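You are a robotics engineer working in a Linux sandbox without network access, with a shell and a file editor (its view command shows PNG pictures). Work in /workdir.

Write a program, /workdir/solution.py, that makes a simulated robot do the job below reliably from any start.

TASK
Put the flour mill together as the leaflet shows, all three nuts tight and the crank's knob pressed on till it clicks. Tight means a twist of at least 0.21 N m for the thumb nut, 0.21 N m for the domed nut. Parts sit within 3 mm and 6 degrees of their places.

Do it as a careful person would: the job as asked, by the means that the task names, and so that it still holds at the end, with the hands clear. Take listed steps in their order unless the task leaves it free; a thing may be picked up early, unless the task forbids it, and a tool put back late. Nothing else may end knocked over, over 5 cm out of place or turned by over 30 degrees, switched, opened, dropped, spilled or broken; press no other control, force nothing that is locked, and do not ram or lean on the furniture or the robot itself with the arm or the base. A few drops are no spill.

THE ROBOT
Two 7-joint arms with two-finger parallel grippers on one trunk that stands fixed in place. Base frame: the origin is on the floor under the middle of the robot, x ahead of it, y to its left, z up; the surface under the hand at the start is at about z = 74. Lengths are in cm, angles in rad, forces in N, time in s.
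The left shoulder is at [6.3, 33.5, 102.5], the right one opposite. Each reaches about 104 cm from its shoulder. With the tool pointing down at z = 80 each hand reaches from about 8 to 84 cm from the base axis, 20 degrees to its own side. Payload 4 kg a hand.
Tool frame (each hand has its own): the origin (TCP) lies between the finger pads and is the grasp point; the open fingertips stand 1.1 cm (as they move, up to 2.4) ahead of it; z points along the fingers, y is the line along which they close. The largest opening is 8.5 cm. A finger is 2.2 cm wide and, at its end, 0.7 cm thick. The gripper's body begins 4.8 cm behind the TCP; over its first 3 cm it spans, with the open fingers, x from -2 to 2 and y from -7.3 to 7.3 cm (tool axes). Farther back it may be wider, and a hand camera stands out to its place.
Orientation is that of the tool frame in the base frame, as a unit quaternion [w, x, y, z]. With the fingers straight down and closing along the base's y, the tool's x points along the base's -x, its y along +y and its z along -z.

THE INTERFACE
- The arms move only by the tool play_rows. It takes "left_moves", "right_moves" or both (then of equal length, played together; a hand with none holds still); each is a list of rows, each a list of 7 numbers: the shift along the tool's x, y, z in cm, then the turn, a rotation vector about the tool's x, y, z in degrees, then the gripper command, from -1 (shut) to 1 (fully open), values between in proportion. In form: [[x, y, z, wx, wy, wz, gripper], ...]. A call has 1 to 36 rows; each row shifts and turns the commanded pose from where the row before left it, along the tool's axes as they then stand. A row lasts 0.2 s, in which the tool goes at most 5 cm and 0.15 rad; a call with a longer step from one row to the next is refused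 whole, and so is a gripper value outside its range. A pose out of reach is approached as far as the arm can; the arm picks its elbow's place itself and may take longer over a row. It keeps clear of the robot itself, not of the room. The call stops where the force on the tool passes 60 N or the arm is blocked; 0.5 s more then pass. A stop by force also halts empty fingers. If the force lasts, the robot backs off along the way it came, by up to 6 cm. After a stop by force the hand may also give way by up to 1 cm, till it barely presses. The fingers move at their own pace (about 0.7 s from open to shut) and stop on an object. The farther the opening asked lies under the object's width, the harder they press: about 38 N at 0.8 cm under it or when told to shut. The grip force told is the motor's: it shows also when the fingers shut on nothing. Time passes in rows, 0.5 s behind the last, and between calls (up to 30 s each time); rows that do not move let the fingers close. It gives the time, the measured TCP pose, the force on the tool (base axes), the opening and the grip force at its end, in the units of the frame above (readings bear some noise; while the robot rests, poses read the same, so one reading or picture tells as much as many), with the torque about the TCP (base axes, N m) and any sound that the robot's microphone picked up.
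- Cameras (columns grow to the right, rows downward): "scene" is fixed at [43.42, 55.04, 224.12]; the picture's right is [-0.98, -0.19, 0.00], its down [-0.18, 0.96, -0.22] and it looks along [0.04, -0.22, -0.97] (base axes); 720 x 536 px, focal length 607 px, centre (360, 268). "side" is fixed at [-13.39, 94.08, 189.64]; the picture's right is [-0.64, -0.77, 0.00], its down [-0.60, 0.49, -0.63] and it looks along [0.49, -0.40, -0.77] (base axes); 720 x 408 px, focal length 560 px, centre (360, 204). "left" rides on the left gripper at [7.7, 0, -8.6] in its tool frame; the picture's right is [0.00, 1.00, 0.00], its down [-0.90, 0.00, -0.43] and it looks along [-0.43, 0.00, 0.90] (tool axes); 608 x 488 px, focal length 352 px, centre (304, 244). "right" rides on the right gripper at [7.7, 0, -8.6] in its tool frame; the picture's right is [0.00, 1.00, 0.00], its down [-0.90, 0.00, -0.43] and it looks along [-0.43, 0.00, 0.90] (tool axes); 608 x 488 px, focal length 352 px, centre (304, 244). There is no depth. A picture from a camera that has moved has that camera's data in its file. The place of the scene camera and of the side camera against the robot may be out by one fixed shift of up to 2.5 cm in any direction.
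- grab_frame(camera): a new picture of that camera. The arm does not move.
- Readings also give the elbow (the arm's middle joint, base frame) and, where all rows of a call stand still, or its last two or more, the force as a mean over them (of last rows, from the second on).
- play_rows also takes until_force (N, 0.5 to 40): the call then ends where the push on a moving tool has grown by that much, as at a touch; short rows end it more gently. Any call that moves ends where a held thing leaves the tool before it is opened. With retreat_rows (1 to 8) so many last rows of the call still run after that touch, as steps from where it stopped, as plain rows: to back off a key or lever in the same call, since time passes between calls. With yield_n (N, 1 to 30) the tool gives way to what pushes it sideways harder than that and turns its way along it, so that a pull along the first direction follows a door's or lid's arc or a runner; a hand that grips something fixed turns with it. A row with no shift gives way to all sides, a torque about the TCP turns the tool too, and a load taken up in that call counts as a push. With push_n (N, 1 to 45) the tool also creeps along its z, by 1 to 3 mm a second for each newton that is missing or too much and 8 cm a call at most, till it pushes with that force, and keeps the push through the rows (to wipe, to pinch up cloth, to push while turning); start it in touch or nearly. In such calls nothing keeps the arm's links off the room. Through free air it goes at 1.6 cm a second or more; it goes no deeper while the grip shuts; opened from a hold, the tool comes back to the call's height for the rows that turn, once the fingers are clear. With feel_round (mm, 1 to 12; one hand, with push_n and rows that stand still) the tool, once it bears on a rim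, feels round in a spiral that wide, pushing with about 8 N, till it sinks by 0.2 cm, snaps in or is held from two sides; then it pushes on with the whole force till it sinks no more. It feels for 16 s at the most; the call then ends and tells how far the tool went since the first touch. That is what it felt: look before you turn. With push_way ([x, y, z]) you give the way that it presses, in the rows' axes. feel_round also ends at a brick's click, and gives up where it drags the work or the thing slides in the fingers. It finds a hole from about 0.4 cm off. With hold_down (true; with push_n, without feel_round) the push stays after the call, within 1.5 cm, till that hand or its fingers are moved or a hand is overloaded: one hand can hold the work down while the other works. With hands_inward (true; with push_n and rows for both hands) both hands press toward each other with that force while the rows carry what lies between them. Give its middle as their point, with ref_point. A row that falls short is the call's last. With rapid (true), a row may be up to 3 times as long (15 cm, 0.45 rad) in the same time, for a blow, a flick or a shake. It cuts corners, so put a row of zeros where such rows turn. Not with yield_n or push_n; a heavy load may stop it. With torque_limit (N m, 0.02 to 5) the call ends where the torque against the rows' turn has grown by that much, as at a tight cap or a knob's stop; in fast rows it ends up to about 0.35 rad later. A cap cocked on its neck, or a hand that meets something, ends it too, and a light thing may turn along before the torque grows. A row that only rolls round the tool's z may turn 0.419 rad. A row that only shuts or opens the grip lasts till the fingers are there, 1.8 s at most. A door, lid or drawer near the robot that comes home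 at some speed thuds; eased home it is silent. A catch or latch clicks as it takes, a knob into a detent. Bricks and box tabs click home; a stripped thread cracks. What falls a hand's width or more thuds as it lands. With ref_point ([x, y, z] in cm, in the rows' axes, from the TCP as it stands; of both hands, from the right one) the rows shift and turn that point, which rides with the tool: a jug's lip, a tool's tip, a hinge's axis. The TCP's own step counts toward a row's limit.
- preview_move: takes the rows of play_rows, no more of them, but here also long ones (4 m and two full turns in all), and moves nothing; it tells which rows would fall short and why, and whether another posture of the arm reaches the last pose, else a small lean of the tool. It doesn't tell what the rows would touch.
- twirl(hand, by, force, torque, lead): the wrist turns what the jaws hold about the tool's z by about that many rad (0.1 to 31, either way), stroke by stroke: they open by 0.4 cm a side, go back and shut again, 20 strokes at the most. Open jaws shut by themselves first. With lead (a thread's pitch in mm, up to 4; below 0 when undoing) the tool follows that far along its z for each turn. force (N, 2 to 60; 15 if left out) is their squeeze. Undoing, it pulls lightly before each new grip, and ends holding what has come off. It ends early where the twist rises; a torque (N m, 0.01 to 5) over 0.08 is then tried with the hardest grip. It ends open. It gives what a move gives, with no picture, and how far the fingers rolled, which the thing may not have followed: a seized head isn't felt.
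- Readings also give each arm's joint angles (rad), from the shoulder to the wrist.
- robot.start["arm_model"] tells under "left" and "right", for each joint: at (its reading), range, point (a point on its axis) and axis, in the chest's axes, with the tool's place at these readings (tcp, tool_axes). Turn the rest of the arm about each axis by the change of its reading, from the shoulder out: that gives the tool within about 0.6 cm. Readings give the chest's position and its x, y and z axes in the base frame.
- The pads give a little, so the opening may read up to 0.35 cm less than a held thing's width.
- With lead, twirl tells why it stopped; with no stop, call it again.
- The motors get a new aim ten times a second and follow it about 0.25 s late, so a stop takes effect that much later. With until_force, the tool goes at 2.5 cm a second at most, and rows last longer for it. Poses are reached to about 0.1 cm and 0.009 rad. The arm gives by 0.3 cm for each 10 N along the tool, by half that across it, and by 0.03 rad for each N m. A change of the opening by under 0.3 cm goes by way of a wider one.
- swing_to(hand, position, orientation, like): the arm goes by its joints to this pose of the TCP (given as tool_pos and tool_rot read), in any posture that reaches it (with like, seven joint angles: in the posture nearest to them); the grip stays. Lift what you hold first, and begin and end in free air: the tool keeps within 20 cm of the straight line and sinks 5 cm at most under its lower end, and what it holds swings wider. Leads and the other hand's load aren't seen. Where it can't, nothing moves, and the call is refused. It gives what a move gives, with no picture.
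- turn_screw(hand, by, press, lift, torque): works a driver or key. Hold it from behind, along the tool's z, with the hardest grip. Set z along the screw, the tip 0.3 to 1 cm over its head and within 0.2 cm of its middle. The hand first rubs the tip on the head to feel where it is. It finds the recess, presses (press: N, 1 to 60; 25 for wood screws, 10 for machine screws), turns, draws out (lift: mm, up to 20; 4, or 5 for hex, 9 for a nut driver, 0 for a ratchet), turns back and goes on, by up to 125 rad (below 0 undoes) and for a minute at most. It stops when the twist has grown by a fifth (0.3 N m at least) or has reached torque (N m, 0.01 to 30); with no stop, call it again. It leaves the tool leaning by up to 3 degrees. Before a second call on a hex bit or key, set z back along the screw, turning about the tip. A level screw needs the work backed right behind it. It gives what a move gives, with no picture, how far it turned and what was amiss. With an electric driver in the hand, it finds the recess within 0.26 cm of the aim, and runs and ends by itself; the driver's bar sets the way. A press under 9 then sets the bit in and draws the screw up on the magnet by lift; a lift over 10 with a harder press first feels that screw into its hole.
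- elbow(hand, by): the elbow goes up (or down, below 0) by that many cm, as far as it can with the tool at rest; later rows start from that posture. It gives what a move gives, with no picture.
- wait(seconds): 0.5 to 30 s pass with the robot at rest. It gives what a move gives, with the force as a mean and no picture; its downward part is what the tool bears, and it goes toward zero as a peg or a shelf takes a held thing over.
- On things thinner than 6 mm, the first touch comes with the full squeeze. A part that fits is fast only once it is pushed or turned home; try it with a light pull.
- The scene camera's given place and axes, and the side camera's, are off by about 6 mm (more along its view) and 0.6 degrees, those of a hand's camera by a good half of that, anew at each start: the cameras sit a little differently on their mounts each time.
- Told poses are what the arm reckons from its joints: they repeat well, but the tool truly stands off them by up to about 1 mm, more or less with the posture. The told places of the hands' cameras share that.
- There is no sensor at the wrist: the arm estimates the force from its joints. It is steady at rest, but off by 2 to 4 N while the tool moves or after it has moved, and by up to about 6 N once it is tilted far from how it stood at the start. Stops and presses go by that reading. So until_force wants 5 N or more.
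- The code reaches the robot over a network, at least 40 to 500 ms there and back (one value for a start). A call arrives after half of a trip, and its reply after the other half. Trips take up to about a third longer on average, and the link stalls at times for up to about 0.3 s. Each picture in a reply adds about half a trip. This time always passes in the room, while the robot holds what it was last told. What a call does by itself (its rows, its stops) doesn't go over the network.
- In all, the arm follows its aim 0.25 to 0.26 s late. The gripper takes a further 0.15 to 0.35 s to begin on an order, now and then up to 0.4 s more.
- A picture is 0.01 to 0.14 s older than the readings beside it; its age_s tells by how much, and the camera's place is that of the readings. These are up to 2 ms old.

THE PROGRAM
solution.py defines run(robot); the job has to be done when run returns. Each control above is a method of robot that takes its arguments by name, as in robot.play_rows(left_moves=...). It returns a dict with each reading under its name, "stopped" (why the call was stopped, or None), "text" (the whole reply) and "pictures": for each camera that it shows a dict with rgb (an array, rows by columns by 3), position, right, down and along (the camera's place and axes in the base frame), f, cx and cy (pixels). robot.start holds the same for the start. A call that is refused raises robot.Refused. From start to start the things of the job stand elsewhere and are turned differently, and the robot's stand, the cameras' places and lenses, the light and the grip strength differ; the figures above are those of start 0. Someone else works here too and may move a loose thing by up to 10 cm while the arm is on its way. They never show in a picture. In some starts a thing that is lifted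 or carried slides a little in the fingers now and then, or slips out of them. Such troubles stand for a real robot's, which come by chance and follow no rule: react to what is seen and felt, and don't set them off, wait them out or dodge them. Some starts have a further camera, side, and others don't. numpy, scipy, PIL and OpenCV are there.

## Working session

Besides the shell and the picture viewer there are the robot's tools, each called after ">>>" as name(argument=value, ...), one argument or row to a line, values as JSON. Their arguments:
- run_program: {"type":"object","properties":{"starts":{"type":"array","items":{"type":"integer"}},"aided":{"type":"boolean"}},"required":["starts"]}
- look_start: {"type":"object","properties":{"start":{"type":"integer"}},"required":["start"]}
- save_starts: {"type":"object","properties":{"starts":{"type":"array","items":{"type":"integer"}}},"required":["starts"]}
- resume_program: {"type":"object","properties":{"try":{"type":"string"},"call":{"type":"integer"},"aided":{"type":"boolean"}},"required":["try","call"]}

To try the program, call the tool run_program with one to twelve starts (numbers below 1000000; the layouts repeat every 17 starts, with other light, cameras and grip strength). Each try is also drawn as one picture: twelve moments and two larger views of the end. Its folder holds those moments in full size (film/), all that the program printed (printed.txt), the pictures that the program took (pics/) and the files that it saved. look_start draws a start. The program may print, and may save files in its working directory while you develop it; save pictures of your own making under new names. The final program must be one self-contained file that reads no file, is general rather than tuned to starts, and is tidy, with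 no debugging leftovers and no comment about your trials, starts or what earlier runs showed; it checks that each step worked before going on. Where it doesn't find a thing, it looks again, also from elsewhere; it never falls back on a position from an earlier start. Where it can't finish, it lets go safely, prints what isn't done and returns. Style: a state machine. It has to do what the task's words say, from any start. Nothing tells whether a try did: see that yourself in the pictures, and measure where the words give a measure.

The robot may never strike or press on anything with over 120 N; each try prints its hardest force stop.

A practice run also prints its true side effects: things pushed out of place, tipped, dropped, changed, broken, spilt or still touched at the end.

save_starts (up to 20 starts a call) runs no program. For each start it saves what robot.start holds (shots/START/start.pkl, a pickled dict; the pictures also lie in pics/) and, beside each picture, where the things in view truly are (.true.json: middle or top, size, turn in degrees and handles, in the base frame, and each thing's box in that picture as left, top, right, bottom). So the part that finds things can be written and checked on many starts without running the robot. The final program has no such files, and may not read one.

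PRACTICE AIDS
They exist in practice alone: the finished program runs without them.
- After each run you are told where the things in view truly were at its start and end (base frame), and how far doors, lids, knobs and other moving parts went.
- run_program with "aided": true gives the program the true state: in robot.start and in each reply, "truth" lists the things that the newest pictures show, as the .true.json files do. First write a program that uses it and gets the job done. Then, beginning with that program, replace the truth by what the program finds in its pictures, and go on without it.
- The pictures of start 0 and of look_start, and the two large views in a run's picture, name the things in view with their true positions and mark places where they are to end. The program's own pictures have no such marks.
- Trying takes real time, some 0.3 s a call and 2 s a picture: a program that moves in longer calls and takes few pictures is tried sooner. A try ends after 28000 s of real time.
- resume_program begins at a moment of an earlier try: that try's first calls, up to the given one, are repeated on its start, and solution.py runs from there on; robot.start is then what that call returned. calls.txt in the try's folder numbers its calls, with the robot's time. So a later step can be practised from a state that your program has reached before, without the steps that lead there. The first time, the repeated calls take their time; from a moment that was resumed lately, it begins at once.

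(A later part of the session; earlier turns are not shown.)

```bash
cd /workdir && wc -l src/*.py exp/dbg.py
```

```text
   18 src/00_head.py
  142 src/10_geometry.py
   83 src/20_chain.py
  119 src/30_shapes.py
  205 src/35_kit.py
  172 src/40_vision.py
  187 src/45_finder.py
  235 src/50_hand.py
  107 src/60_planner.py
  425 src/70_job.py
   56 exp/dbg.py
 1749 total
```

```bash
cd /workdir && cat src/00_head.py src/10_geometry.py src/20_chain.py src/30_shapes.py
```

```text
"""Assembles the flour mill in the order of its leaflet.

Lengths are in cm, forces in N, and angles in degrees except for joints and rotation vectors.
Poses are 4 x 4 matrices in the robot's base frame.
"""
import copy
import itertools
from collections import namedtuple
from enum import Enum, auto
from functools import cached_property

import cv2
import numpy as np
from scipy.spatial.transform import Rotation


class Setback(Exception):
    """A step did not go as planned."""


# ---------------------------------------------------------------- poses and solids

def shift(x=0.0, y=0.0, z=0.0):
    pose = np.eye(4)
    pose[:3, 3] = x, y, z
    return pose


def twist(rotation_vector):
    pose = np.eye(4)
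    pose[:3, :3] = cv2.Rodrigues(np.array(rotation_vector, float))[0]
    return pose


def turn(axis, degrees):
    return twist(np.eye(3)['xyz'.index(axis)] * np.radians(degrees))


def inverse(pose):
    result = np.eye(4)
    result[:3, :3] = pose[:3, :3].T
    result[:3, 3] = -pose[:3, :3].T @ pose[:3, 3]
    return result


def moved(pose, points):
    """The points carried by a pose, or by each of a stack of poses."""
    return np.asarray(points) @ np.swapaxes(pose[..., :3, :3], -1, -2) + (
        pose[:3, 3] if pose.ndim == 2 else pose[..., None, :3, 3])


def placed(pose, position):
    """The pose with its origin put at a position."""
    result = pose.copy()
    result[:3, 3] = position
    return result


def unit(vectors):
    vectors = np.asarray(vectors, float)
    return vectors / (np.linalg.norm(vectors, axis=-1, keepdims=True) + 1e-12)


def rotation_between(first, second):
    """The rotation vector from one pose to another, in the axes of the first."""
    return Rotation.from_matrix(first[:3, :3].T @ second[:3, :3]).as_rotvec()


def distance(first, second):
    return float(np.linalg.norm(first[:3, 3] - second[:3, 3]))


def angle(first, second):
    """Degrees between two directions."""
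    return float(np.degrees(np.arccos(np.clip(unit(first) @ unit(second), -1, 1))))


def heading(pose):
    """Degrees by which a nearly upright pose is turned about the vertical."""
    return float(np.degrees(np.arctan2(pose[1, 0] - pose[0, 1], pose[0, 0] + pose[1, 1])))


def wrapped(degrees, period=360.0):
    return (degrees + period / 2) % period - period / 2


def thinned(values, count):
    return values[np.linspace(0, len(values), min(count, len(values)), False).astype(int)]


def blend(first, second, share):
    position = first[:3, 3] + share * (second[:3, 3] - first[:3, 3])
    return placed(first @ twist(share * rotation_between(first, second)), position)


UP = np.array([0.0, 0.0, 1.0])


def aim(yaw, lean):
    """A tool pointing down and leant toward the heading yaw, its camera on top."""
    return turn('z', yaw) @ turn('x', 180) @ turn('y', lean)


class Solid:
    """A box, or a cylinder along z, given by its pose and half sizes."""

    def __init__(self, pose, half, is_round=False):
        self.pose, self.half, self.is_round = pose, np.array(half, float), is_round
        self.bulk = float(np.linalg.norm(half))

    def at(self, pose):
        return Solid(pose @ self.pose, self.half, self.is_round)

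    def gap(self, points):
        """Signed distances from points to the surface."""
        x, y, z = np.moveaxis((points - self.pose[:3, 3]) @ self.pose[:3, :3], -1, 0)
        over = [np.abs(z) - self.half[2]]
        if self.is_round:
            over.append(np.hypot(x, y) - self.half[0])
        else:
            over += [np.abs(x) - self.half[0], np.abs(y) - self.half[1]]
        over = np.array(over)
        return np.sqrt((np.maximum(over, 0) ** 2).sum(0)) + np.minimum(over.max(0), 0)

    def hides(self, points, eye):
        """Which of the points lie behind this solid as seen from the eye."""
        start = (points - self.pose[:3, 3]) @ self.pose[:3, :3]
        ray = (eye - points) @ self.pose[:3, :3] + 1e-9
        half = self.half
        one, other = (-half - start) / ray, (half - start) / ray
        enter, leave = np.minimum(one, other), np.maximum(one, other)
        if self.is_round:
            square = (ray[:, :2] ** 2).sum(1)
            middle = -(start[:, :2] * ray[:, :2]).sum(1) / square
            spread = middle ** 2 - ((start[:, :2] ** 2).sum(1) - half[0] ** 2) / square
            spread = np.sign(spread) * np.sqrt(np.abs(spread))
            enter[:, :2], leave[:, :2] = (middle - spread)[:, None], (middle + spread)[:, None]
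        return np.maximum(enter.max(1), 0) < np.minimum(leave.min(1), 1)


def box(x0, x1, y0, y1, z0, z1):
    low, high = np.array([x0, y0, z0], float), np.array([x1, y1, z1], float)
    return Solid(shift(*(low + high) / 2), np.abs(high - low) / 2)


def post(radius, z0, z1, x=0.0, y=0.0):
    return Solid(shift(x, y, (z0 + z1) / 2), [radius, radius, (z1 - z0) / 2], True)


def clearance(solids, points, radii=0.0, enough=6.0):
    """The least gap, at most `enough`, between the solids and each set of balls."""
    flat = points.reshape(-1, 3)
    reach = enough + np.max(radii)
    low, high = flat.min(0, initial=1e9) - reach, flat.max(0, initial=-1e9) + reach
    least = np.full(points.shape[:-2], float(enough))
    for solid in solids:
        extent, centre = np.abs(solid.pose[:3, :3]) @ solid.half, solid.pose[:3, 3]
        if np.all(centre + extent > low) and np.all(centre - extent < high):
            least = np.minimum(least, (solid.gap(points) - radii).min(-1))
    return least


# ---------------------------------------------------------------- arm kinematics

class Chain:
    """The joints of one arm: where its links are, and which postures reach a pose."""

    SWIVELS = np.radians(np.arange(-70, 71, 10))

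    def __init__(self, model, chest):
        self.low, self.high = np.array(model['range']).T
        self.axes, self.points = unit(model['axis']), np.array(model['point']) + chest
        self.rest = shift(*(np.array(model['tcp']) + chest))
        self.rest[:3, :3] = Rotation.from_matrix(np.array(model['tool_axes']).T).as_matrix()
        axes, points, tool = self.links(-np.array([model['at']]))
        self.axes, self.points, self.rest = axes[0], points[0], tool[0]
        self.signs = np.sign(self.axes.sum(1))
        self.shoulder = np.r_[self.points[0, :2], self.points[1, 2]]
        self.lengths = np.diff(np.r_[self.points[1::2, 2], self.rest[2, 3]])

    def links(self, postures):
        """Joint axes, joint points and tool poses for a stack of postures."""
        frame = np.tile(np.eye(4), (len(postures), 1, 1))
        step, axes, points = frame.copy(), [], []
        for axis, point, angles in zip(self.axes, self.points, postures.T):
            axes.append(frame[:, :3, :3] @ axis)
            points.append(frame[:, :3, :3] @ point + frame[:, :3, 3])
            step[:, :3, :3] = Rotation.from_rotvec(np.outer(angles, axis)).as_matrix()
            step[:, :3, 3] = point - step[:, :3, :3] @ point
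            frame = frame @ step
        return np.stack(axes, 1), np.stack(points, 1), frame @ self.rest

    def postures(self, poses):
        """Rough postures, [pose, choice, joint], over elbow swivels and both wrist flips."""
        upper, fore, hand = self.lengths
        line = poses[:, :3, 3] - hand * poses[:, :3, 2] - self.shoulder
        span = np.linalg.norm(line, axis=1)
        bend = np.arccos(np.clip((span ** 2 - upper ** 2 - fore ** 2) / (2 * upper * fore), -1, 1))
        rise = np.arctan2(fore * np.sin(bend), upper + fore * np.cos(bend))
        along, count = unit(line), len(self.SWIVELS)
        side = unit(np.cross(UP, along))
        hinge = (np.cos(self.SWIVELS)[:, None] * side[:, None]
                 + np.sin(self.SWIVELS)[:, None] * np.cross(along, side)[:, None]).reshape(-1, 3)
        along, bend, rise = (np.repeat(value, count, 0) for value in (along, bend, rise))
        plane = np.stack([np.cross(hinge, along), hinge, along], -1)
        upper_arm = plane @ Rotation.from_rotvec(np.outer(-rise, [0, 1, 0])).as_matrix()
        forearm = plane @ Rotation.from_rotvec(np.outer(bend - rise, [0, 1, 0])).as_matrix()
        wrist = np.swapaxes(forearm, 1, 2) @ np.repeat(poses[:, :3, :3], count, 0) @ self.rest[:3, :3].T

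        def roll_pitch_roll(matrix, flip):
            return [np.arctan2(flip * matrix[:, 1, 2], flip * matrix[:, 0, 2]),
                    flip * np.arccos(np.clip(matrix[:, 2, 2], -1, 1)),
                    np.arctan2(flip * matrix[:, 2, 1], -flip * matrix[:, 2, 0])]

        flips = [np.stack(roll_pitch_roll(upper_arm, 1) + [bend] + roll_pitch_roll(wrist, flip), -1)
                 for flip in (1, -1)]
        return np.concatenate([each.reshape(len(poses), count, 7) for each in flips], 1) * self.signs

    def polished(self, posture, pose):
        """The exact posture next to a rough one."""
        for _ in range(6):
            axes, points, tool = (value[0] for value in self.links(posture[None]))
            jacobian = np.c_[np.cross(axes, tool[:3, 3] - points), 30 * axes].T
            error = np.r_[pose[:3, 3] - tool[:3, 3], 30 * tool[:3, :3] @ rotation_between(tool, pose)]
            posture = posture + jacobian.T @ np.linalg.solve(jacobian @ jacobian.T + 0.1 * np.eye(6), error)
        return posture

    def strain(self, postures):
        """How awkward postures are; infinite near a joint's end or a stretched elbow."""
        room = np.minimum(postures - self.low, self.high - postures)
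        room[..., 3] = np.minimum(room[..., 3] + 0.07, postures[..., 3] - 0.3)
        cost = (np.maximum(0.55 - room, 0) ** 2).sum(-1) * 12
        cost += 0.6 * postures[..., 2] ** 2 + 4 * np.maximum(0.4 - np.abs(postures[..., 5]), 0)
        cost += 3 * np.maximum(0.3 - postures[..., 1], 0)
        return np.where(room.min(-1) > 0.14, cost, np.inf)

    def balls(self, postures):
        """Centres of balls of radius ARM_RADIUS along the links, and the tool poses."""
        _, points, tool = self.links(postures)
        shares = np.linspace(0.2, 1, 5)[:, None]
        centres = [points[:, None, a] + shares * (points[:, None, b] - points[:, None, a])
                   for a, b in ((1, 3), (3, 5), (5, 6))]
        return np.concatenate(centres, 1), tool


# ---------------------------------------------------------------- shapes and their outlines

def spaced(length, step):
    """Shares along an edge that keep off its ends."""
    count = max(2, int(round(length / step)))
    return (np.arange(count)[:, None] + 0.5) / count


class Block:
    """A box-shaped piece of a shape."""

    def __init__(self, *bounds):
        self.solids = [box(*bounds)]
        self.low, self.high = np.sort(np.reshape(bounds, (3, 2)), axis=1).T.astype(float)

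    def depth(self, points):
        return np.minimum(points - self.low, self.high - points).min(-1)

    def edges(self, step):
        for corner in itertools.product(*zip(self.low, self.high)):
            for axis, length in enumerate(self.high - corner):
                if length > 0:
                    points = corner + spaced(length, step) * length * np.eye(3)[axis]
                    yield points, np.tile(np.eye(3)[axis], (len(points), 1))

    def horizons(self, eye, step):
        return []


class Lathe:
    """A round piece of a shape, given as (height, radius) pairs from the bottom up."""

    def __init__(self, *profile, pose=np.eye(4)):
        self.heights, self.radii = np.array(profile, float).T
        self.pose, self.back = pose, inverse(pose)
        self.walls = [(*low, *high) for low, high in zip(profile, profile[1:]) if high[0] > low[0]]
        self.solids = []
        for z0, r0, z1, r1 in self.walls:
            cuts = np.linspace((z0, r0), (z1, r1), 2 + int(abs(r1 - r0) / 0.7))
            self.solids += [post(max(a[1], b[1]), a[0], b[0]).at(pose) for a, b in zip(cuts, cuts[1:])]

    def depth(self, points):
        x, y, z = np.moveaxis(moved(self.back, points), -1, 0)
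        return np.minimum(np.interp(z, self.heights, self.radii) - np.hypot(x, y),
                          np.minimum(z - self.heights[0], self.heights[-1] - z))

    def edges(self, step):
        for height, radius in zip(self.heights, self.radii):
            angles = 2 * np.pi * spaced(max(2 * np.pi * radius, 16 * step), step)[:, 0]
            cos, sin = np.cos(angles), np.sin(angles)
            yield (moved(self.pose, np.c_[radius * cos, radius * sin, height + 0 * cos]),
                   np.c_[-sin, cos, 0 * cos] @ self.pose[:3, :3].T)

    def horizons(self, eye, step):
        """The lines along which the walls curve out of sight."""
        x, y, z = moved(self.back, eye)
        for z0, r0, z1, r1 in self.walls:
            cosine = (r0 + (z - z0) * (r1 - r0) / (z1 - z0)) / (np.hypot(x, y) + 1e-9)
            if abs(cosine) < 1 and np.hypot(z1 - z0, r1 - r0) > 0.3:
                for side in np.arctan2(y, x) + np.arccos(cosine) * np.array([-1, 1]):
                    out = np.array([np.cos(side), np.sin(side), 0])
                    low, high = moved(self.pose, [r0 * out + z0 * UP, r1 * out + z1 * UP])
                    seen = np.linalg.norm(np.cross(high - low, unit(eye - low)))
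                    points = low + spaced(seen, step) * (high - low)
                    yield points, np.tile(unit(high - low), (len(points), 1))


def tube(radius, z0, z1, x=0.0):
    return Lathe((z0, radius), (z1, radius), pose=shift(x))


def square(half, z0, z1):
    return Block(-half, half, -half, half, z0, z1)


class Shape:
    """Pieces less holes; tells which edges show from a given eye point."""

    def __init__(self, pieces, holes=(), step=0.2):
        self.pieces, self.holes, self.step = pieces, holes, step
        self.solids = [solid for piece in pieces for solid in piece.solids]
        edges = [edge for piece in [*pieces, *holes] for edge in piece.edges(step)]
        points, tangents = (np.vstack(each) for each in zip(*edges))
        first = unit(np.cross(tangents, [0.31, 0.53, 0.79]))
        second = np.cross(tangents, first)
        filled = np.mean([self.inside(points + 0.05 * (np.cos(a) * first + np.sin(a) * second))
                          for a in np.arange(24) * np.pi / 12], 0)
        keep = (filled > 0.05) & (filled < 0.95)
        self.points, self.tangents = points[keep], tangents[keep]
        self.sharp = np.abs(filled[keep] - 0.5) > 0.15
        self.low, self.high = self.points.min(0), self.points.max(0)
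        self.centre, self.size = (self.low + self.high) / 2, float(np.linalg.norm(self.high - self.low))
        self.march = np.r_[0.12, np.arange(0.3, min(self.size, 14), 0.27)]

    @cached_property
    def core(self):
        """Points scattered through the material."""
        points = np.random.default_rng(0).uniform(self.low, self.high, (4000, 3))
        return points[self.inside(points, 0.08)][:150]

    def inside(self, points, margin=0.0):
        result = np.any([piece.depth(points) > margin for piece in self.pieces], 0)
        for hole in self.holes:
            result &= hole.depth(points) < -margin
        return result

    def outline(self, eye):
        """Points and tangents of the edges that the eye sees."""
        edges = [(self.points, self.tangents)]
        edges += [edge for piece in self.pieces for edge in piece.horizons(eye, self.step)]
        points, tangents = (np.vstack(each) for each in zip(*edges))
        rays = unit(eye - points)
        shown = ~self.inside(points - 0.2 * rays, 0.005)
        shown[:len(self.sharp)] |= self.sharp
        shown &= ~self.inside(points + self.march[:, None, None] * rays, 0.01).any(0)
        shown &= np.abs((rays * tangents).sum(1)) < 0.97
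        return points[shown], tangents[shown]
```

```bash
cd /workdir && cat src/35_kit.py src/40_vision.py
```

```text
# ---------------------------------------------------------------- the kit and the room
# In the mill's frame the origin lies on the floor under the spindle, and the drawers open toward -x.

TABLE, BOARD, PLINTH, DECK = 74.0, 75.2, 76.2, 82.22
ROD_Y, ROD_TOP, SLOT_Y, CRANK_ARM = 7.5, 96.78, 4.7, 9.5
LEAFLET = box(0, 12, 16.5, 60, 0, 33).at(shift(8.3, 0, TABLE) @ turn('y', 16))
LEAFLET_FOOT = box(8.5, 28, 16.8, 60, 70, 75)
ROOM = [box(-23.8, 28, -60, 60, 60, TABLE), box(27.5, 60, -150, 150, 0, 250), box(-30, 28, -150, -61, 0, 90.5),
        box(-20, 28, -150, -64, 0, 95), box(-130, -50, 29, 100, 0, 162), box(-130, 28, 88, 150, 0, 250),
        LEAFLET, LEAFLET_FOOT]
TRAY = Block(-21.48, 7.36, -43.87, 43.87, TABLE, BOARD)
STAND = Block(0.52, 4.9, -19.37, -14.98, BOARD, 77.37)
BASE = [Block(-6.53, 6.53, -9.98, 9.98, 79.75, DECK), Block(-6.3, 6.3, -9.73, 9.73, PLINTH - 0.1, 79.75),
        Block(-8.74, 6.3, -9.93, 9.93, BOARD, PLINTH - 0.1)]
RESTS = [Block(x0, x1, y - 0.5, y + 0.5, BOARD, 76) for x0, x1, rows
         in ((-11.9, -8.3, (-19, -25)), (-18.8, -14.4, (-23.5, -32.5))) for y in rows]
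PEGS = [post(0.45, BOARD, 76.4, x, -39) for x in (2.7, -4)]
RODS = [Lathe((DECK, 0.387), (95.05, 0.387), (95.05, 0.314), (ROD_TOP, 0.314), pose=shift(y=y))
        for y in (ROD_Y, -ROD_Y)]
MILL = Shape([*BASE, TRAY, STAND, *RODS],
             [tube(1, 80, DECK)] + [Block(-6.3, 4, y - 2.9, y + 2.9, PLINTH - 0.1, 79.75) for y in (SLOT_Y, -SLOT_Y)],
             step=0.7)
HOLE = Shape([Block(-6.53, 6.53, -9.98, 9.98, -2.4, 0)], [tube(1, -2.2, 0)], 0.3)
ROD_TIP = Shape([Lathe((-5, 0.387), (-1.73, 0.387), (-1.73, 0.314), (0, 0.314))], step=0.1)
SUPPORTS = [TRAY, *RESTS, STAND, BASE[2], BASE[0]]


def ground_level(points):
    """The height of what a loose part would rest on, at points in the mill's frame."""
    level = np.full(len(points), TABLE, np.float32)
    for block in SUPPORTS:
        level[np.all((points[:, :2] > block.low[:2]) & (points[:, :2] < block.high[:2]), 1)] = block.high[2]
    return level


def tip_reach(opening):
    """How far the fingertips stand ahead of the TCP."""
    return float(np.sqrt(5.715 ** 2 - (opening / 2 - 0.49) ** 2) - 3.27)


# The tool's pose in the part's frame. Grasps of one family differ only by their spin about the part's axis.
Grasp = namedtuple('Grasp', 'tool width cost family spin')

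# Colours, as lowest and highest (hue in degrees, saturation, value).
GLARE = [((-30, 0, 0.8), (330, 0.25, 1))]
PINE = [((33, 0.25, 0.55), (58, 0.72, 1))]
MAHOGANY = [((10, 0.7, 0.15), (27, 1, 1))]
WOOD = [((22, 0, 0), (60, 0.95, 1))]
DARK = [((22, 0, 0), (330, 0.85, 0.45)), ((-30, 0, 0), (330, 0.45, 0.75))]
GREEN = [((55, 0, 0), (330, 1, 1)), ((35, 0, 0), (55, 0.8, 0.6))]
WHITE = [((-30, 0, 0.55), (330, 0.33, 1)), ((27, 0, 0), (38, 0.5, 1))]
STEEL = [((-30, 0, 0), (330, 0.3, 1)), ((18, 0, 0), (40, 0.5, 1)), ((22, 0, 0), (36, 0.72, 0.65))]
BRONZE = [((19, 0.75, 0), (38, 1, 1)), ((30, 0.4, 0.9), (45, 1, 1))] + GLARE
BRASS = [((27, 0.72, 0), (60, 1, 1)), ((47, 0.2, 0.7), (62, 1, 1))] + GLARE
BRICK = [((8, 0.5, 0), (18.5, 0.88, 1))]
RED = [((-15, 0.4, 0), (12, 1, 1))]


class Grip:
    """A place where the pads can take a part: from the heights `low` up, or from `high` down if it is inverted.

    The tool's heading is one of `yaws` at the spot `at`, and the whole may be spun about the part's axis.
    """

    ALL_ROUND = range(0, 360, 15)

    def __init__(self, width, low, high=None, at=(0, 0), yaws=(0,), spins=ALL_ROUND,
                 leans=(-35, -15, 0, 15, 35, 55, 70), depths=(1.15, 0.45), cost=0.0, frame=np.eye(4)):
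        self.width, self.grasps = width, []
        ends = [shift(z=low)] + ([] if high is None else [shift(z=high) @ turn('x', 180)])
        for (side, end), yaw, lean, depth in itertools.product(enumerate(ends), yaws, leans, depths):
            if lean == 0 and depth != depths[0]:
                continue
            rise = depth * np.cos(np.radians(lean)) + 1.1 * abs(np.sin(np.radians(lean)))
            tool = frame @ shift(*at) @ end @ shift(z=rise) @ aim(yaw, lean) @ shift(z=depth - tip_reach(width))
            price = cost + abs(lean) / 100 + 1.5 * (depth != depths[0])
            self.grasps += [Grasp(turn('z', spin) @ tool, width, price, (self, side, yaw, lean, depth), spin)
                            for spin in spins]


def flats(width, low, high=None, x=0.0, spins=(0,), **options):
    """A grip across two faces that run along x."""
    return Grip(width, low, high, (x, 0), (0, 180), spins, **{'depths': (1.15,), **options})


def ends(length):
    """A grip from end to end, to pull a lying part out of a tight spot."""
    return Grip(length, -0.7, yaws=(90, 270), leans=(0,), cost=3, frame=shift(z=length / 2) @ turn('y', -90))


class Kind:
    """A sort of part. Its origin lies in its foot, and z is up as it sits in the mill.

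    period: the turn about z after which it looks the same, 0 if it is round
    lying: the turns that lay it on its side; reversible: whether it is the same upside down
    """

    def __init__(self, name, colour, shape, grips, period=0, lying=(turn('y', 90),), reversible=False):
        self.name, self.colour, self.shape = name, colour, shape
        self.grasps = [grasp for grip in grips for grasp in grip.grasps]
        self.period, self.lying, self.reversible = period, lying, reversible


ON_EITHER_SIDE = turn('x', 90), turn('x', -90)
DRAWER = Kind(
    'drawer', WOOD,
    Shape([Block(-3.46, 5.75, -2.78, 2.78, 0, 3.1), Block(-3.96, -3.46, -2.8, 2.8, 0, 3.5),
           Lathe((0, 0.47), (0.95, 0.47), (0.95, 0.88), (1.8, 0.88), pose=shift(-3.96, 0, 1.92) @ turn('y', -90))],
          [Block(-3.46, 5.38, -2.4, 2.4, 0.44, 3.1)], 0.4),
    [flats(1.8, 0.4, x=-6.3, leans=(35, 55), depths=(0.5,)), flats(5.6, 0.8, 2.7, cost=1)], 360, ON_EITHER_SIDE)
BEARING = Kind(
    'bearing', BRONZE, Shape([Lathe((0, 0.96), (1.4, 0.96), (1.4, 1.51), (2.33, 1.51))], [tube(0.73, 0, 2.33)]),
    [Grip(3.0, 1.58, 2.2), Grip(3.0, 0.6, cost=1)], lying=(turn('y', 68),))
SPINDLE = Kind(
    'spindle', STEEL,
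    Shape([Lathe((0, 0.57), (2.15, 0.57), (2.15, 1.11), (2.55, 1.11)), square(0.575, 2.55, 7.02),
           tube(0.58, 7.02, 16.64), square(0.41, 16.64, 17.68), tube(0.315, 17.68, 19.15)], step=0.25),
    [Grip(1.15, 13.2, depths=(1.5,)), Grip(1.15, 8, leans=(-35, 55), depths=(-0.45, -1.0), cost=2)],
    90, (turn('y', 92),))
LOWER_STONE = Kind(
    'lower millstone', BRICK, Shape([tube(2.4, 0, 1.78)], [square(0.62, 0, 1.78)]), [Grip(4.7, 0.2, 1.6)], 90)
WORM = Kind(
    'feed worm', STEEL, Shape([tube(1.18, 0, 2.98)], [square(0.61, 0, 2.98)]), [Grip(2.4, 0.4, 2.6), ends(3)],
    90, reversible=True)
UPPER_STONE = Kind(
    'upper millstone', DARK, Shape([tube(2.39, 0, 1.54)], [tube(1.48, 0, 1.54)]), [Grip(4.8, 0.2, 1.4)],
    reversible=True)
CASE = Kind(
    'stone case', GREEN, Shape([tube(2.93, 0, 5.45)], [tube(2.49, 0, 5.45)], 0.3), [Grip(5.8, 2.3, 3.2), ends(5.5)],
    reversible=True)
HOPPER = Kind(
    'hopper', WOOD,
    Shape([Lathe((0, 2.45), (0.5, 2.45), (0.5, 2.92), (0.9, 2.92), (0.9, 2.05), (5.6, 4.35), (7, 4.52))],
          [Lathe((0, 1.68), (0.9, 1.68), (5.7, 4.05), (7, 4.25))], 0.35),
    [Grip(0.3, 5.5, at=(0, 4.33), yaws=(0, 180), depths=(1.15,))], lying=(turn('y', 72),))
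PILLAR = Kind(
    'pillar', DARK, Shape([tube(0.97, 0, 11.78)], [tube(0.46, 0, 11.78)], 0.3),
    [Grip(2.0, 8.2, depths=(1.5,)), Grip(2.0, 6, 5.8, leans=(-35, 55), depths=(0.15, -0.25), cost=2)], reversible=True)
BRIDGE = Kind(
    'bridge bar', GREEN + GLARE,
    Shape([Block(-ROD_Y, ROD_Y, -1.11, 1.11, 0, 0.95), tube(2, 0, 0.95)] + [tube(1.4, 0, 0.95, x) for x in (ROD_Y, -ROD_Y)],
          [tube(1, 0, 0.95)] + [tube(0.43, 0, 0.95, x) for x in (ROD_Y, -ROD_Y)], 0.3),
    [flats(4.0, -0.3, leans=(0,)), flats(2.2, 0.15, x=3.3, spins=(0, 180), cost=-0.5)], 180, (), True)
BUSH = Kind(
    'bush', WHITE, Shape([Lathe((0, 0.96), (0.9, 0.96), (0.9, 1.4), (3.05, 1.4))], [tube(0.6, 0, 3.05)]),
    [Grip(2.75, 1.15, 2.85), ends(3.1)])
THUMB_NUT = Kind(
    'thumb nut', BRASS, Shape([Lathe((0, 0.65), (0.3, 0.65), (0.3, 1.33), (1.38, 1.33))], [tube(0.38, 0, 1.38)]),
    [Grip(2.75, 0.2, 1.2), ends(1.4)])
CRANK = Kind(
    'crank', DARK,
    Shape([Block(0, CRANK_ARM, -0.8, 0.8, 0, 1.17), tube(1.29, 0, 1.17), tube(1.09, 0, 1.17, CRANK_ARM),
           tube(0.32, 1.17, 3.56, CRANK_ARM)], [square(0.44, 0, 1.17)], 0.25),
    [flats(1.65, 0.15, x=4.0), flats(1.55, 0.15, x=6.5, cost=1), Grip(2.5, 0.15, 1.0, cost=2.5),
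     Grip(0.64, 1.35, at=(CRANK_ARM, 0), yaws=(90, 270), spins=(0,), depths=(0.3, 0), leans=(-35, 55), cost=3)],
    360, ON_EITHER_SIDE)
DOMED_NUT = Kind(
    'domed nut', STEEL,
    Shape([Lathe((0, 0.85), (0.3, 0.85), (0.3, 1.3), (1.63, 1.28), (2.2, 0.01))], [tube(0.33, 0, 1.4)]),
    [Grip(2.75, 0.25, 1.95), ends(2.2)])
KNOB = Kind(
    'knob', RED, Shape([Lathe((0, 1.05), (0.9, 1.05), (2.2, 1.44), (3.2, 1.44), (4.0, 1.0), (4.25, 0.01))]),
    [Grip(2.9, 1.2, 4.0), ends(4.3)], lying=(turn('y', 90), turn('y', 79)))


class Part:
    """One step of the leaflet. The part goes to its seat against the direction `way`, over the length `stroke`."""

    def __init__(self, kind, seat, mouth, way=UP):
        self.kind, self.seat, self.way = kind, seat, np.array(way, float)
        self.stroke = mouth - seat[:3, 3] @ self.way
        self.on_spindle = mouth == SPINDLE_TOP
        self.pose, self.fitted, self.setbacks, self.moves = None, False, 0, 0

    @property
    def solids(self):
        return [] if self.pose is None else [solid.at(self.pose) for solid in self.kind.shape.solids]

    @property
    def centre(self):
        return moved(self.pose, self.kind.shape.centre)


SPINDLE_TOP, SHOULDER = 100.2, 97.67


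def leaflet():
    """The parts in the order in which they go on."""
    return [*(Part(DRAWER, shift(-2.35, y, PLINTH), 12.3, (-1, 0, 0)) for y in (SLOT_Y, -SLOT_Y)),
            Part(BEARING, shift(z=80.82), DECK),
            Part(SPINDLE, shift(z=81.03), 83.2),
            Part(LOWER_STONE, shift(z=83.58), SPINDLE_TOP),
            Part(WORM, shift(z=85.38), SPINDLE_TOP),
            Part(UPPER_STONE, shift(z=85.38), SPINDLE_TOP),
            Part(CASE, shift(z=DECK), SPINDLE_TOP),
            Part(HOPPER, shift(z=87.2), SPINDLE_TOP),
            *(Part(PILLAR, shift(0, y, DECK), ROD_TOP) for y in (ROD_Y, -ROD_Y)),
            Part(BRIDGE, shift(z=94.0) @ turn('z', 90), SPINDLE_TOP),
            Part(BUSH, shift(z=94.1), SPINDLE_TOP),
            *(Part(THUMB_NUT, shift(0, y, 95.0), ROD_TOP) for y in (ROD_Y, -ROD_Y)),
            Part(CRANK, shift(z=SHOULDER) @ turn('z', -90), SPINDLE_TOP),
            Part(DOMED_NUT, shift(z=98.85), SPINDLE_TOP),
            Part(KNOB, shift(0, -CRANK_ARM, 98.85), 101.25)]


# ---------------------------------------------------------------- pictures and fitting

def sample(image, pixels, border=cv2.BORDER_REPLICATE):
    """Bilinear samples of an image on a two-dimensional array of (column, row)."""
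    return cv2.remap(image, pixels.astype(np.float32), None, cv2.INTER_LINEAR, borderMode=border)


def grain_of(image, faint=1.0):
    """Per pixel, the doubled direction across a crisp edge, of length 0 to 1."""
    def tensor(tones):
        dx, dy = (cv2.Sobel(tones, cv2.CV_32F, i, 1 - i, scale=1 / 8) for i in (1, 0))
        return (dx * dx - dy * dy).sum(2), 2 * (dx * dy).sum(2), (dx * dx + dy * dy).sum(2)

    cos, sin, power = tensor(image)
    crisp = np.maximum(np.sqrt(power) - 0.8 * np.sqrt(tensor(cv2.GaussianBlur(image, (0, 0), 3.5))[2]), 0) ** 2
    weight = crisp / (crisp + faint ** 2) / (power + 1e-6)
    return np.dstack([cos * weight, sin * weight]).astype(np.float32)


class View:
    """A picture with the pose of its camera, and the solids of the hand that blocks part of it."""

    def __init__(self, picture, correction=np.eye(4)):
        axes = np.stack([picture['right'], picture['down'], picture['along']], 1)
        self.told = shift(*picture['position'])
        self.told[:3, :3] = Rotation.from_matrix(axes).as_matrix()
        self.pose = self.told @ correction
        self.rgb, self.focal = picture['rgb'], picture['f']
        self.middle = np.array([picture['cx'], picture['cy']]) - 0.5
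        self.limits = np.array(self.rgb.shape[1::-1]) - 1
        self.blockers = []

    @property
    def eye(self):
        return self.pose[:3, 3]

    @cached_property
    def image(self):
        """The picture with its dark tones spread and its grain smoothed."""
        return cv2.GaussianBlur(100 * np.log(self.rgb.astype(np.float32) + 40), (0, 0), 0.7)

    @cached_property
    def grain(self):
        return grain_of(self.image)

    def coloured(self, colour):
        """A mask of the pixels that have the colour."""
        tones = cv2.cvtColor(cv2.blur(self.rgb, (3, 3)).astype(np.float32) / 255, cv2.COLOR_RGB2HSV)
        tones[..., 0] = (tones[..., 0] + 30) % 360 - 30
        return np.max([cv2.inRange(tones, np.float64(low), np.float64(high)) for low, high in colour], 0)

    def pixels(self, in_camera):
        return self.middle + self.focal * in_camera[..., :2] / np.maximum(in_camera[..., 2:], 0.1)

    def project(self, points):
        return self.pixels((points - self.eye) @ self.pose[:3, :3])

    def shows(self, points, solids=(), margin=3):
        """Which of the points lie in the picture and behind none of the solids."""
        pixels = self.project(points)
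        shown = np.all((pixels > margin) & (pixels < self.limits - margin), -1)
        if shown.any():
            middle = points.mean(0)
            ray, spread = self.eye - middle, np.linalg.norm(points - middle, axis=1).max()
            for solid in [*self.blockers, *solids]:
                offset = solid.pose[:3, 3] - middle
                aside = offset - min(max(offset @ ray / (ray @ ray), 0), 1) * ray
                if aside @ aside < (spread + solid.bulk) ** 2:
                    shown &= ~solid.hides(points, self.eye)
        return shown

    def trace(self, shape, pose, solids=()):
        """The shown outline of a shape at a pose: its own points, their pixels and normals."""
        points, tangents = shape.outline(moved(inverse(pose), self.eye))
        world = moved(pose, points)
        pixels = self.project(world)
        shown = self.shows(world, solids)
        along = unit(self.project(moved(pose, points + 0.01 * tangents)) - pixels)
        return points[shown], pixels[shown], (along[:, ::-1] * [1, -1])[shown]

    def edges_near(self, pixels, normals, reach):
        """For each pixel, the offset along its normal to the likeliest edge, and a trust of 0 to 1."""
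        steps = np.arange(-reach - 1.5, reach + 1.6, 0.5)
        lines = pixels[:, None] + steps[:, None] * normals[:, None]
        aside = (normals[:, ::-1] * [1, -1])[:, None]
        profile = sum(sample(self.image, lines + k * aside) for k in (-1.3, 0, 1.3)) / 3
        slope = np.linalg.norm(profile[:, 2:] - profile[:, :-2], axis=2)
        before, here, after, steps = slope[:, :-2], slope[:, 1:-1], slope[:, 2:], steps[2:-2]
        peaks = np.where((here >= before) & (here > after), here, 0)
        best = (peaks / (peaks + 8) * np.exp(-0.5 * (steps / reach) ** 2)).argmax(1)
        rows = np.arange(len(best))
        before, here, after, peak = (each[rows, best] for each in (before, here, after, peaks))
        offsets = steps[best] + np.clip(0.25 * (after - before) / (2 * here - before - after + 1e-6), -0.3, 0.3)
        grain = sample(self.grain, (pixels + offsets[:, None] * normals)[None])[0]
        return offsets, np.maximum((grain * doubled(normals)).sum(1), 0) ** 2 * (peak > 0)


def doubled(normals):
    return np.c_[normals[:, 0] ** 2 - normals[:, 1] ** 2, 2 * normals[:, 0] * normals[:, 1]]


def adjust(sightings, poses_of, spreads, reaches, start=None):
    """Finds the parameters that lay outlines on the edges in pictures.

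    A sighting is (view, shape, solids in the way); poses_of(parameters) gives a pose for each.
    Returns the parameters and the share of the outlines that is borne out, in their weaker direction.
    """
    spreads = np.array(spreads, float)
    scaled = np.zeros(len(spreads)) if start is None else start / spreads

    def measure(reach):
        found = []
        for (view, shape, solids), pose in zip(sightings, poses_of(scaled * spreads)):
            points, pixels, normals = view.trace(shape, pose, solids)
            offsets, trust = view.edges_near(pixels, normals, reach) if len(points) else np.zeros((2, 0))
            found.append((points, pixels + offsets[:, None] * normals, normals, trust, offsets))
        return found

    def misses(values, found):
        return np.concatenate([((view.project(moved(pose, points)) - edges) * normals).sum(1)
                               for (view, _, _), pose, (points, edges, normals, _, _)
                               in zip(sightings, poses_of(values * spreads), found)])

    for reach in reaches:
        found = measure(reach)
        trust = np.concatenate([each[3] for each in found])
        miss = misses(scaled, found)
        slopes = np.array([misses(scaled + step, found) - miss for step in 1e-3 * np.eye(len(scaled))]) / 1e-3
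        change = np.zeros(len(scaled))
        for tolerance in np.array([0.7, 0.45, 0.3, 0.3]) * reach:
            weighted = slopes * 0.5 * trust / (1 + ((miss + change @ slopes) / tolerance) ** 2) ** 2
            change = -np.linalg.solve(weighted @ slopes.T + np.eye(len(scaled)), weighted @ miss + scaled)
        scaled = scaled + change
    shares, counts = [], []
    for _, _, normals, trust, offsets in measure(2):
        borne = np.sqrt(trust) * np.exp(-0.5 * (offsets / 1.3) ** 2)
        ratio = np.linalg.solve(normals.T @ normals + 0.5 * np.eye(2), normals.T @ (borne[:, None] * normals))
        shares.append(np.sort(np.linalg.eigvals(ratio).real) @ [0.85, 0.15])
        counts.append(len(normals))
    return scaled * spreads, float(np.dot(shares, counts) / max(sum(counts), 20))


def nudged(pose, pivot, values):
    """The pose shifted along and turned about the axes of the pivot."""
    return pivot @ shift(*values[:3]) @ twist(np.radians(values[3:])) @ inverse(pivot) @ pose


def fit(views, shape, pose, spreads, solids=(), reaches=(6, 4, 2.5, 2), pivot=None):
    """Refines the pose of a shape; returns it with the share of its outline that was seen."""
    pivot = shift(*moved(pose, shape.centre)) if pivot is None else pivot
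    values, support = adjust([(view, shape, solids) for view in views],
                             lambda values: [nudged(pose, pivot, values)] * len(views), spreads, reaches)
    return nudged(pose, pivot, values), support


def sweep(view, shape, pose, limits, steps, solids=(), pivot=None):
    """The pose that suits the view best on a grid of nudges."""
    pivot = shift(*moved(pose, shape.centre)) if pivot is None else pivot
    points, _, normals = (thinned(each, 150) for each in view.trace(shape, pose, solids))
    if not len(points):
        return pose
    ranges = [np.arange(-(limit // step), limit // step + 1) * step for limit, step in zip(limits, np.repeat(steps, 3))]
    shifts = np.array(list(itertools.product(*ranges[:3])))
    grain, found = cv2.GaussianBlur(grain_of(view.image, 2.0), (0, 0), 1.5), []
    for turns in itertools.product(*ranges[3:]):
        places = moved(nudged(pose, pivot, [0, 0, 0, *turns]), points) + (shifts @ pivot[:3, :3].T)[:, None]
        match = (sample(grain, view.project(places), cv2.BORDER_CONSTANT) * doubled(normals)).sum(2)
        scores = np.maximum(match, 0).mean(1)
        found.append((scores.max(), *shifts[scores.argmax()], *turns))
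    return nudged(pose, pivot, max(found)[1:])
```

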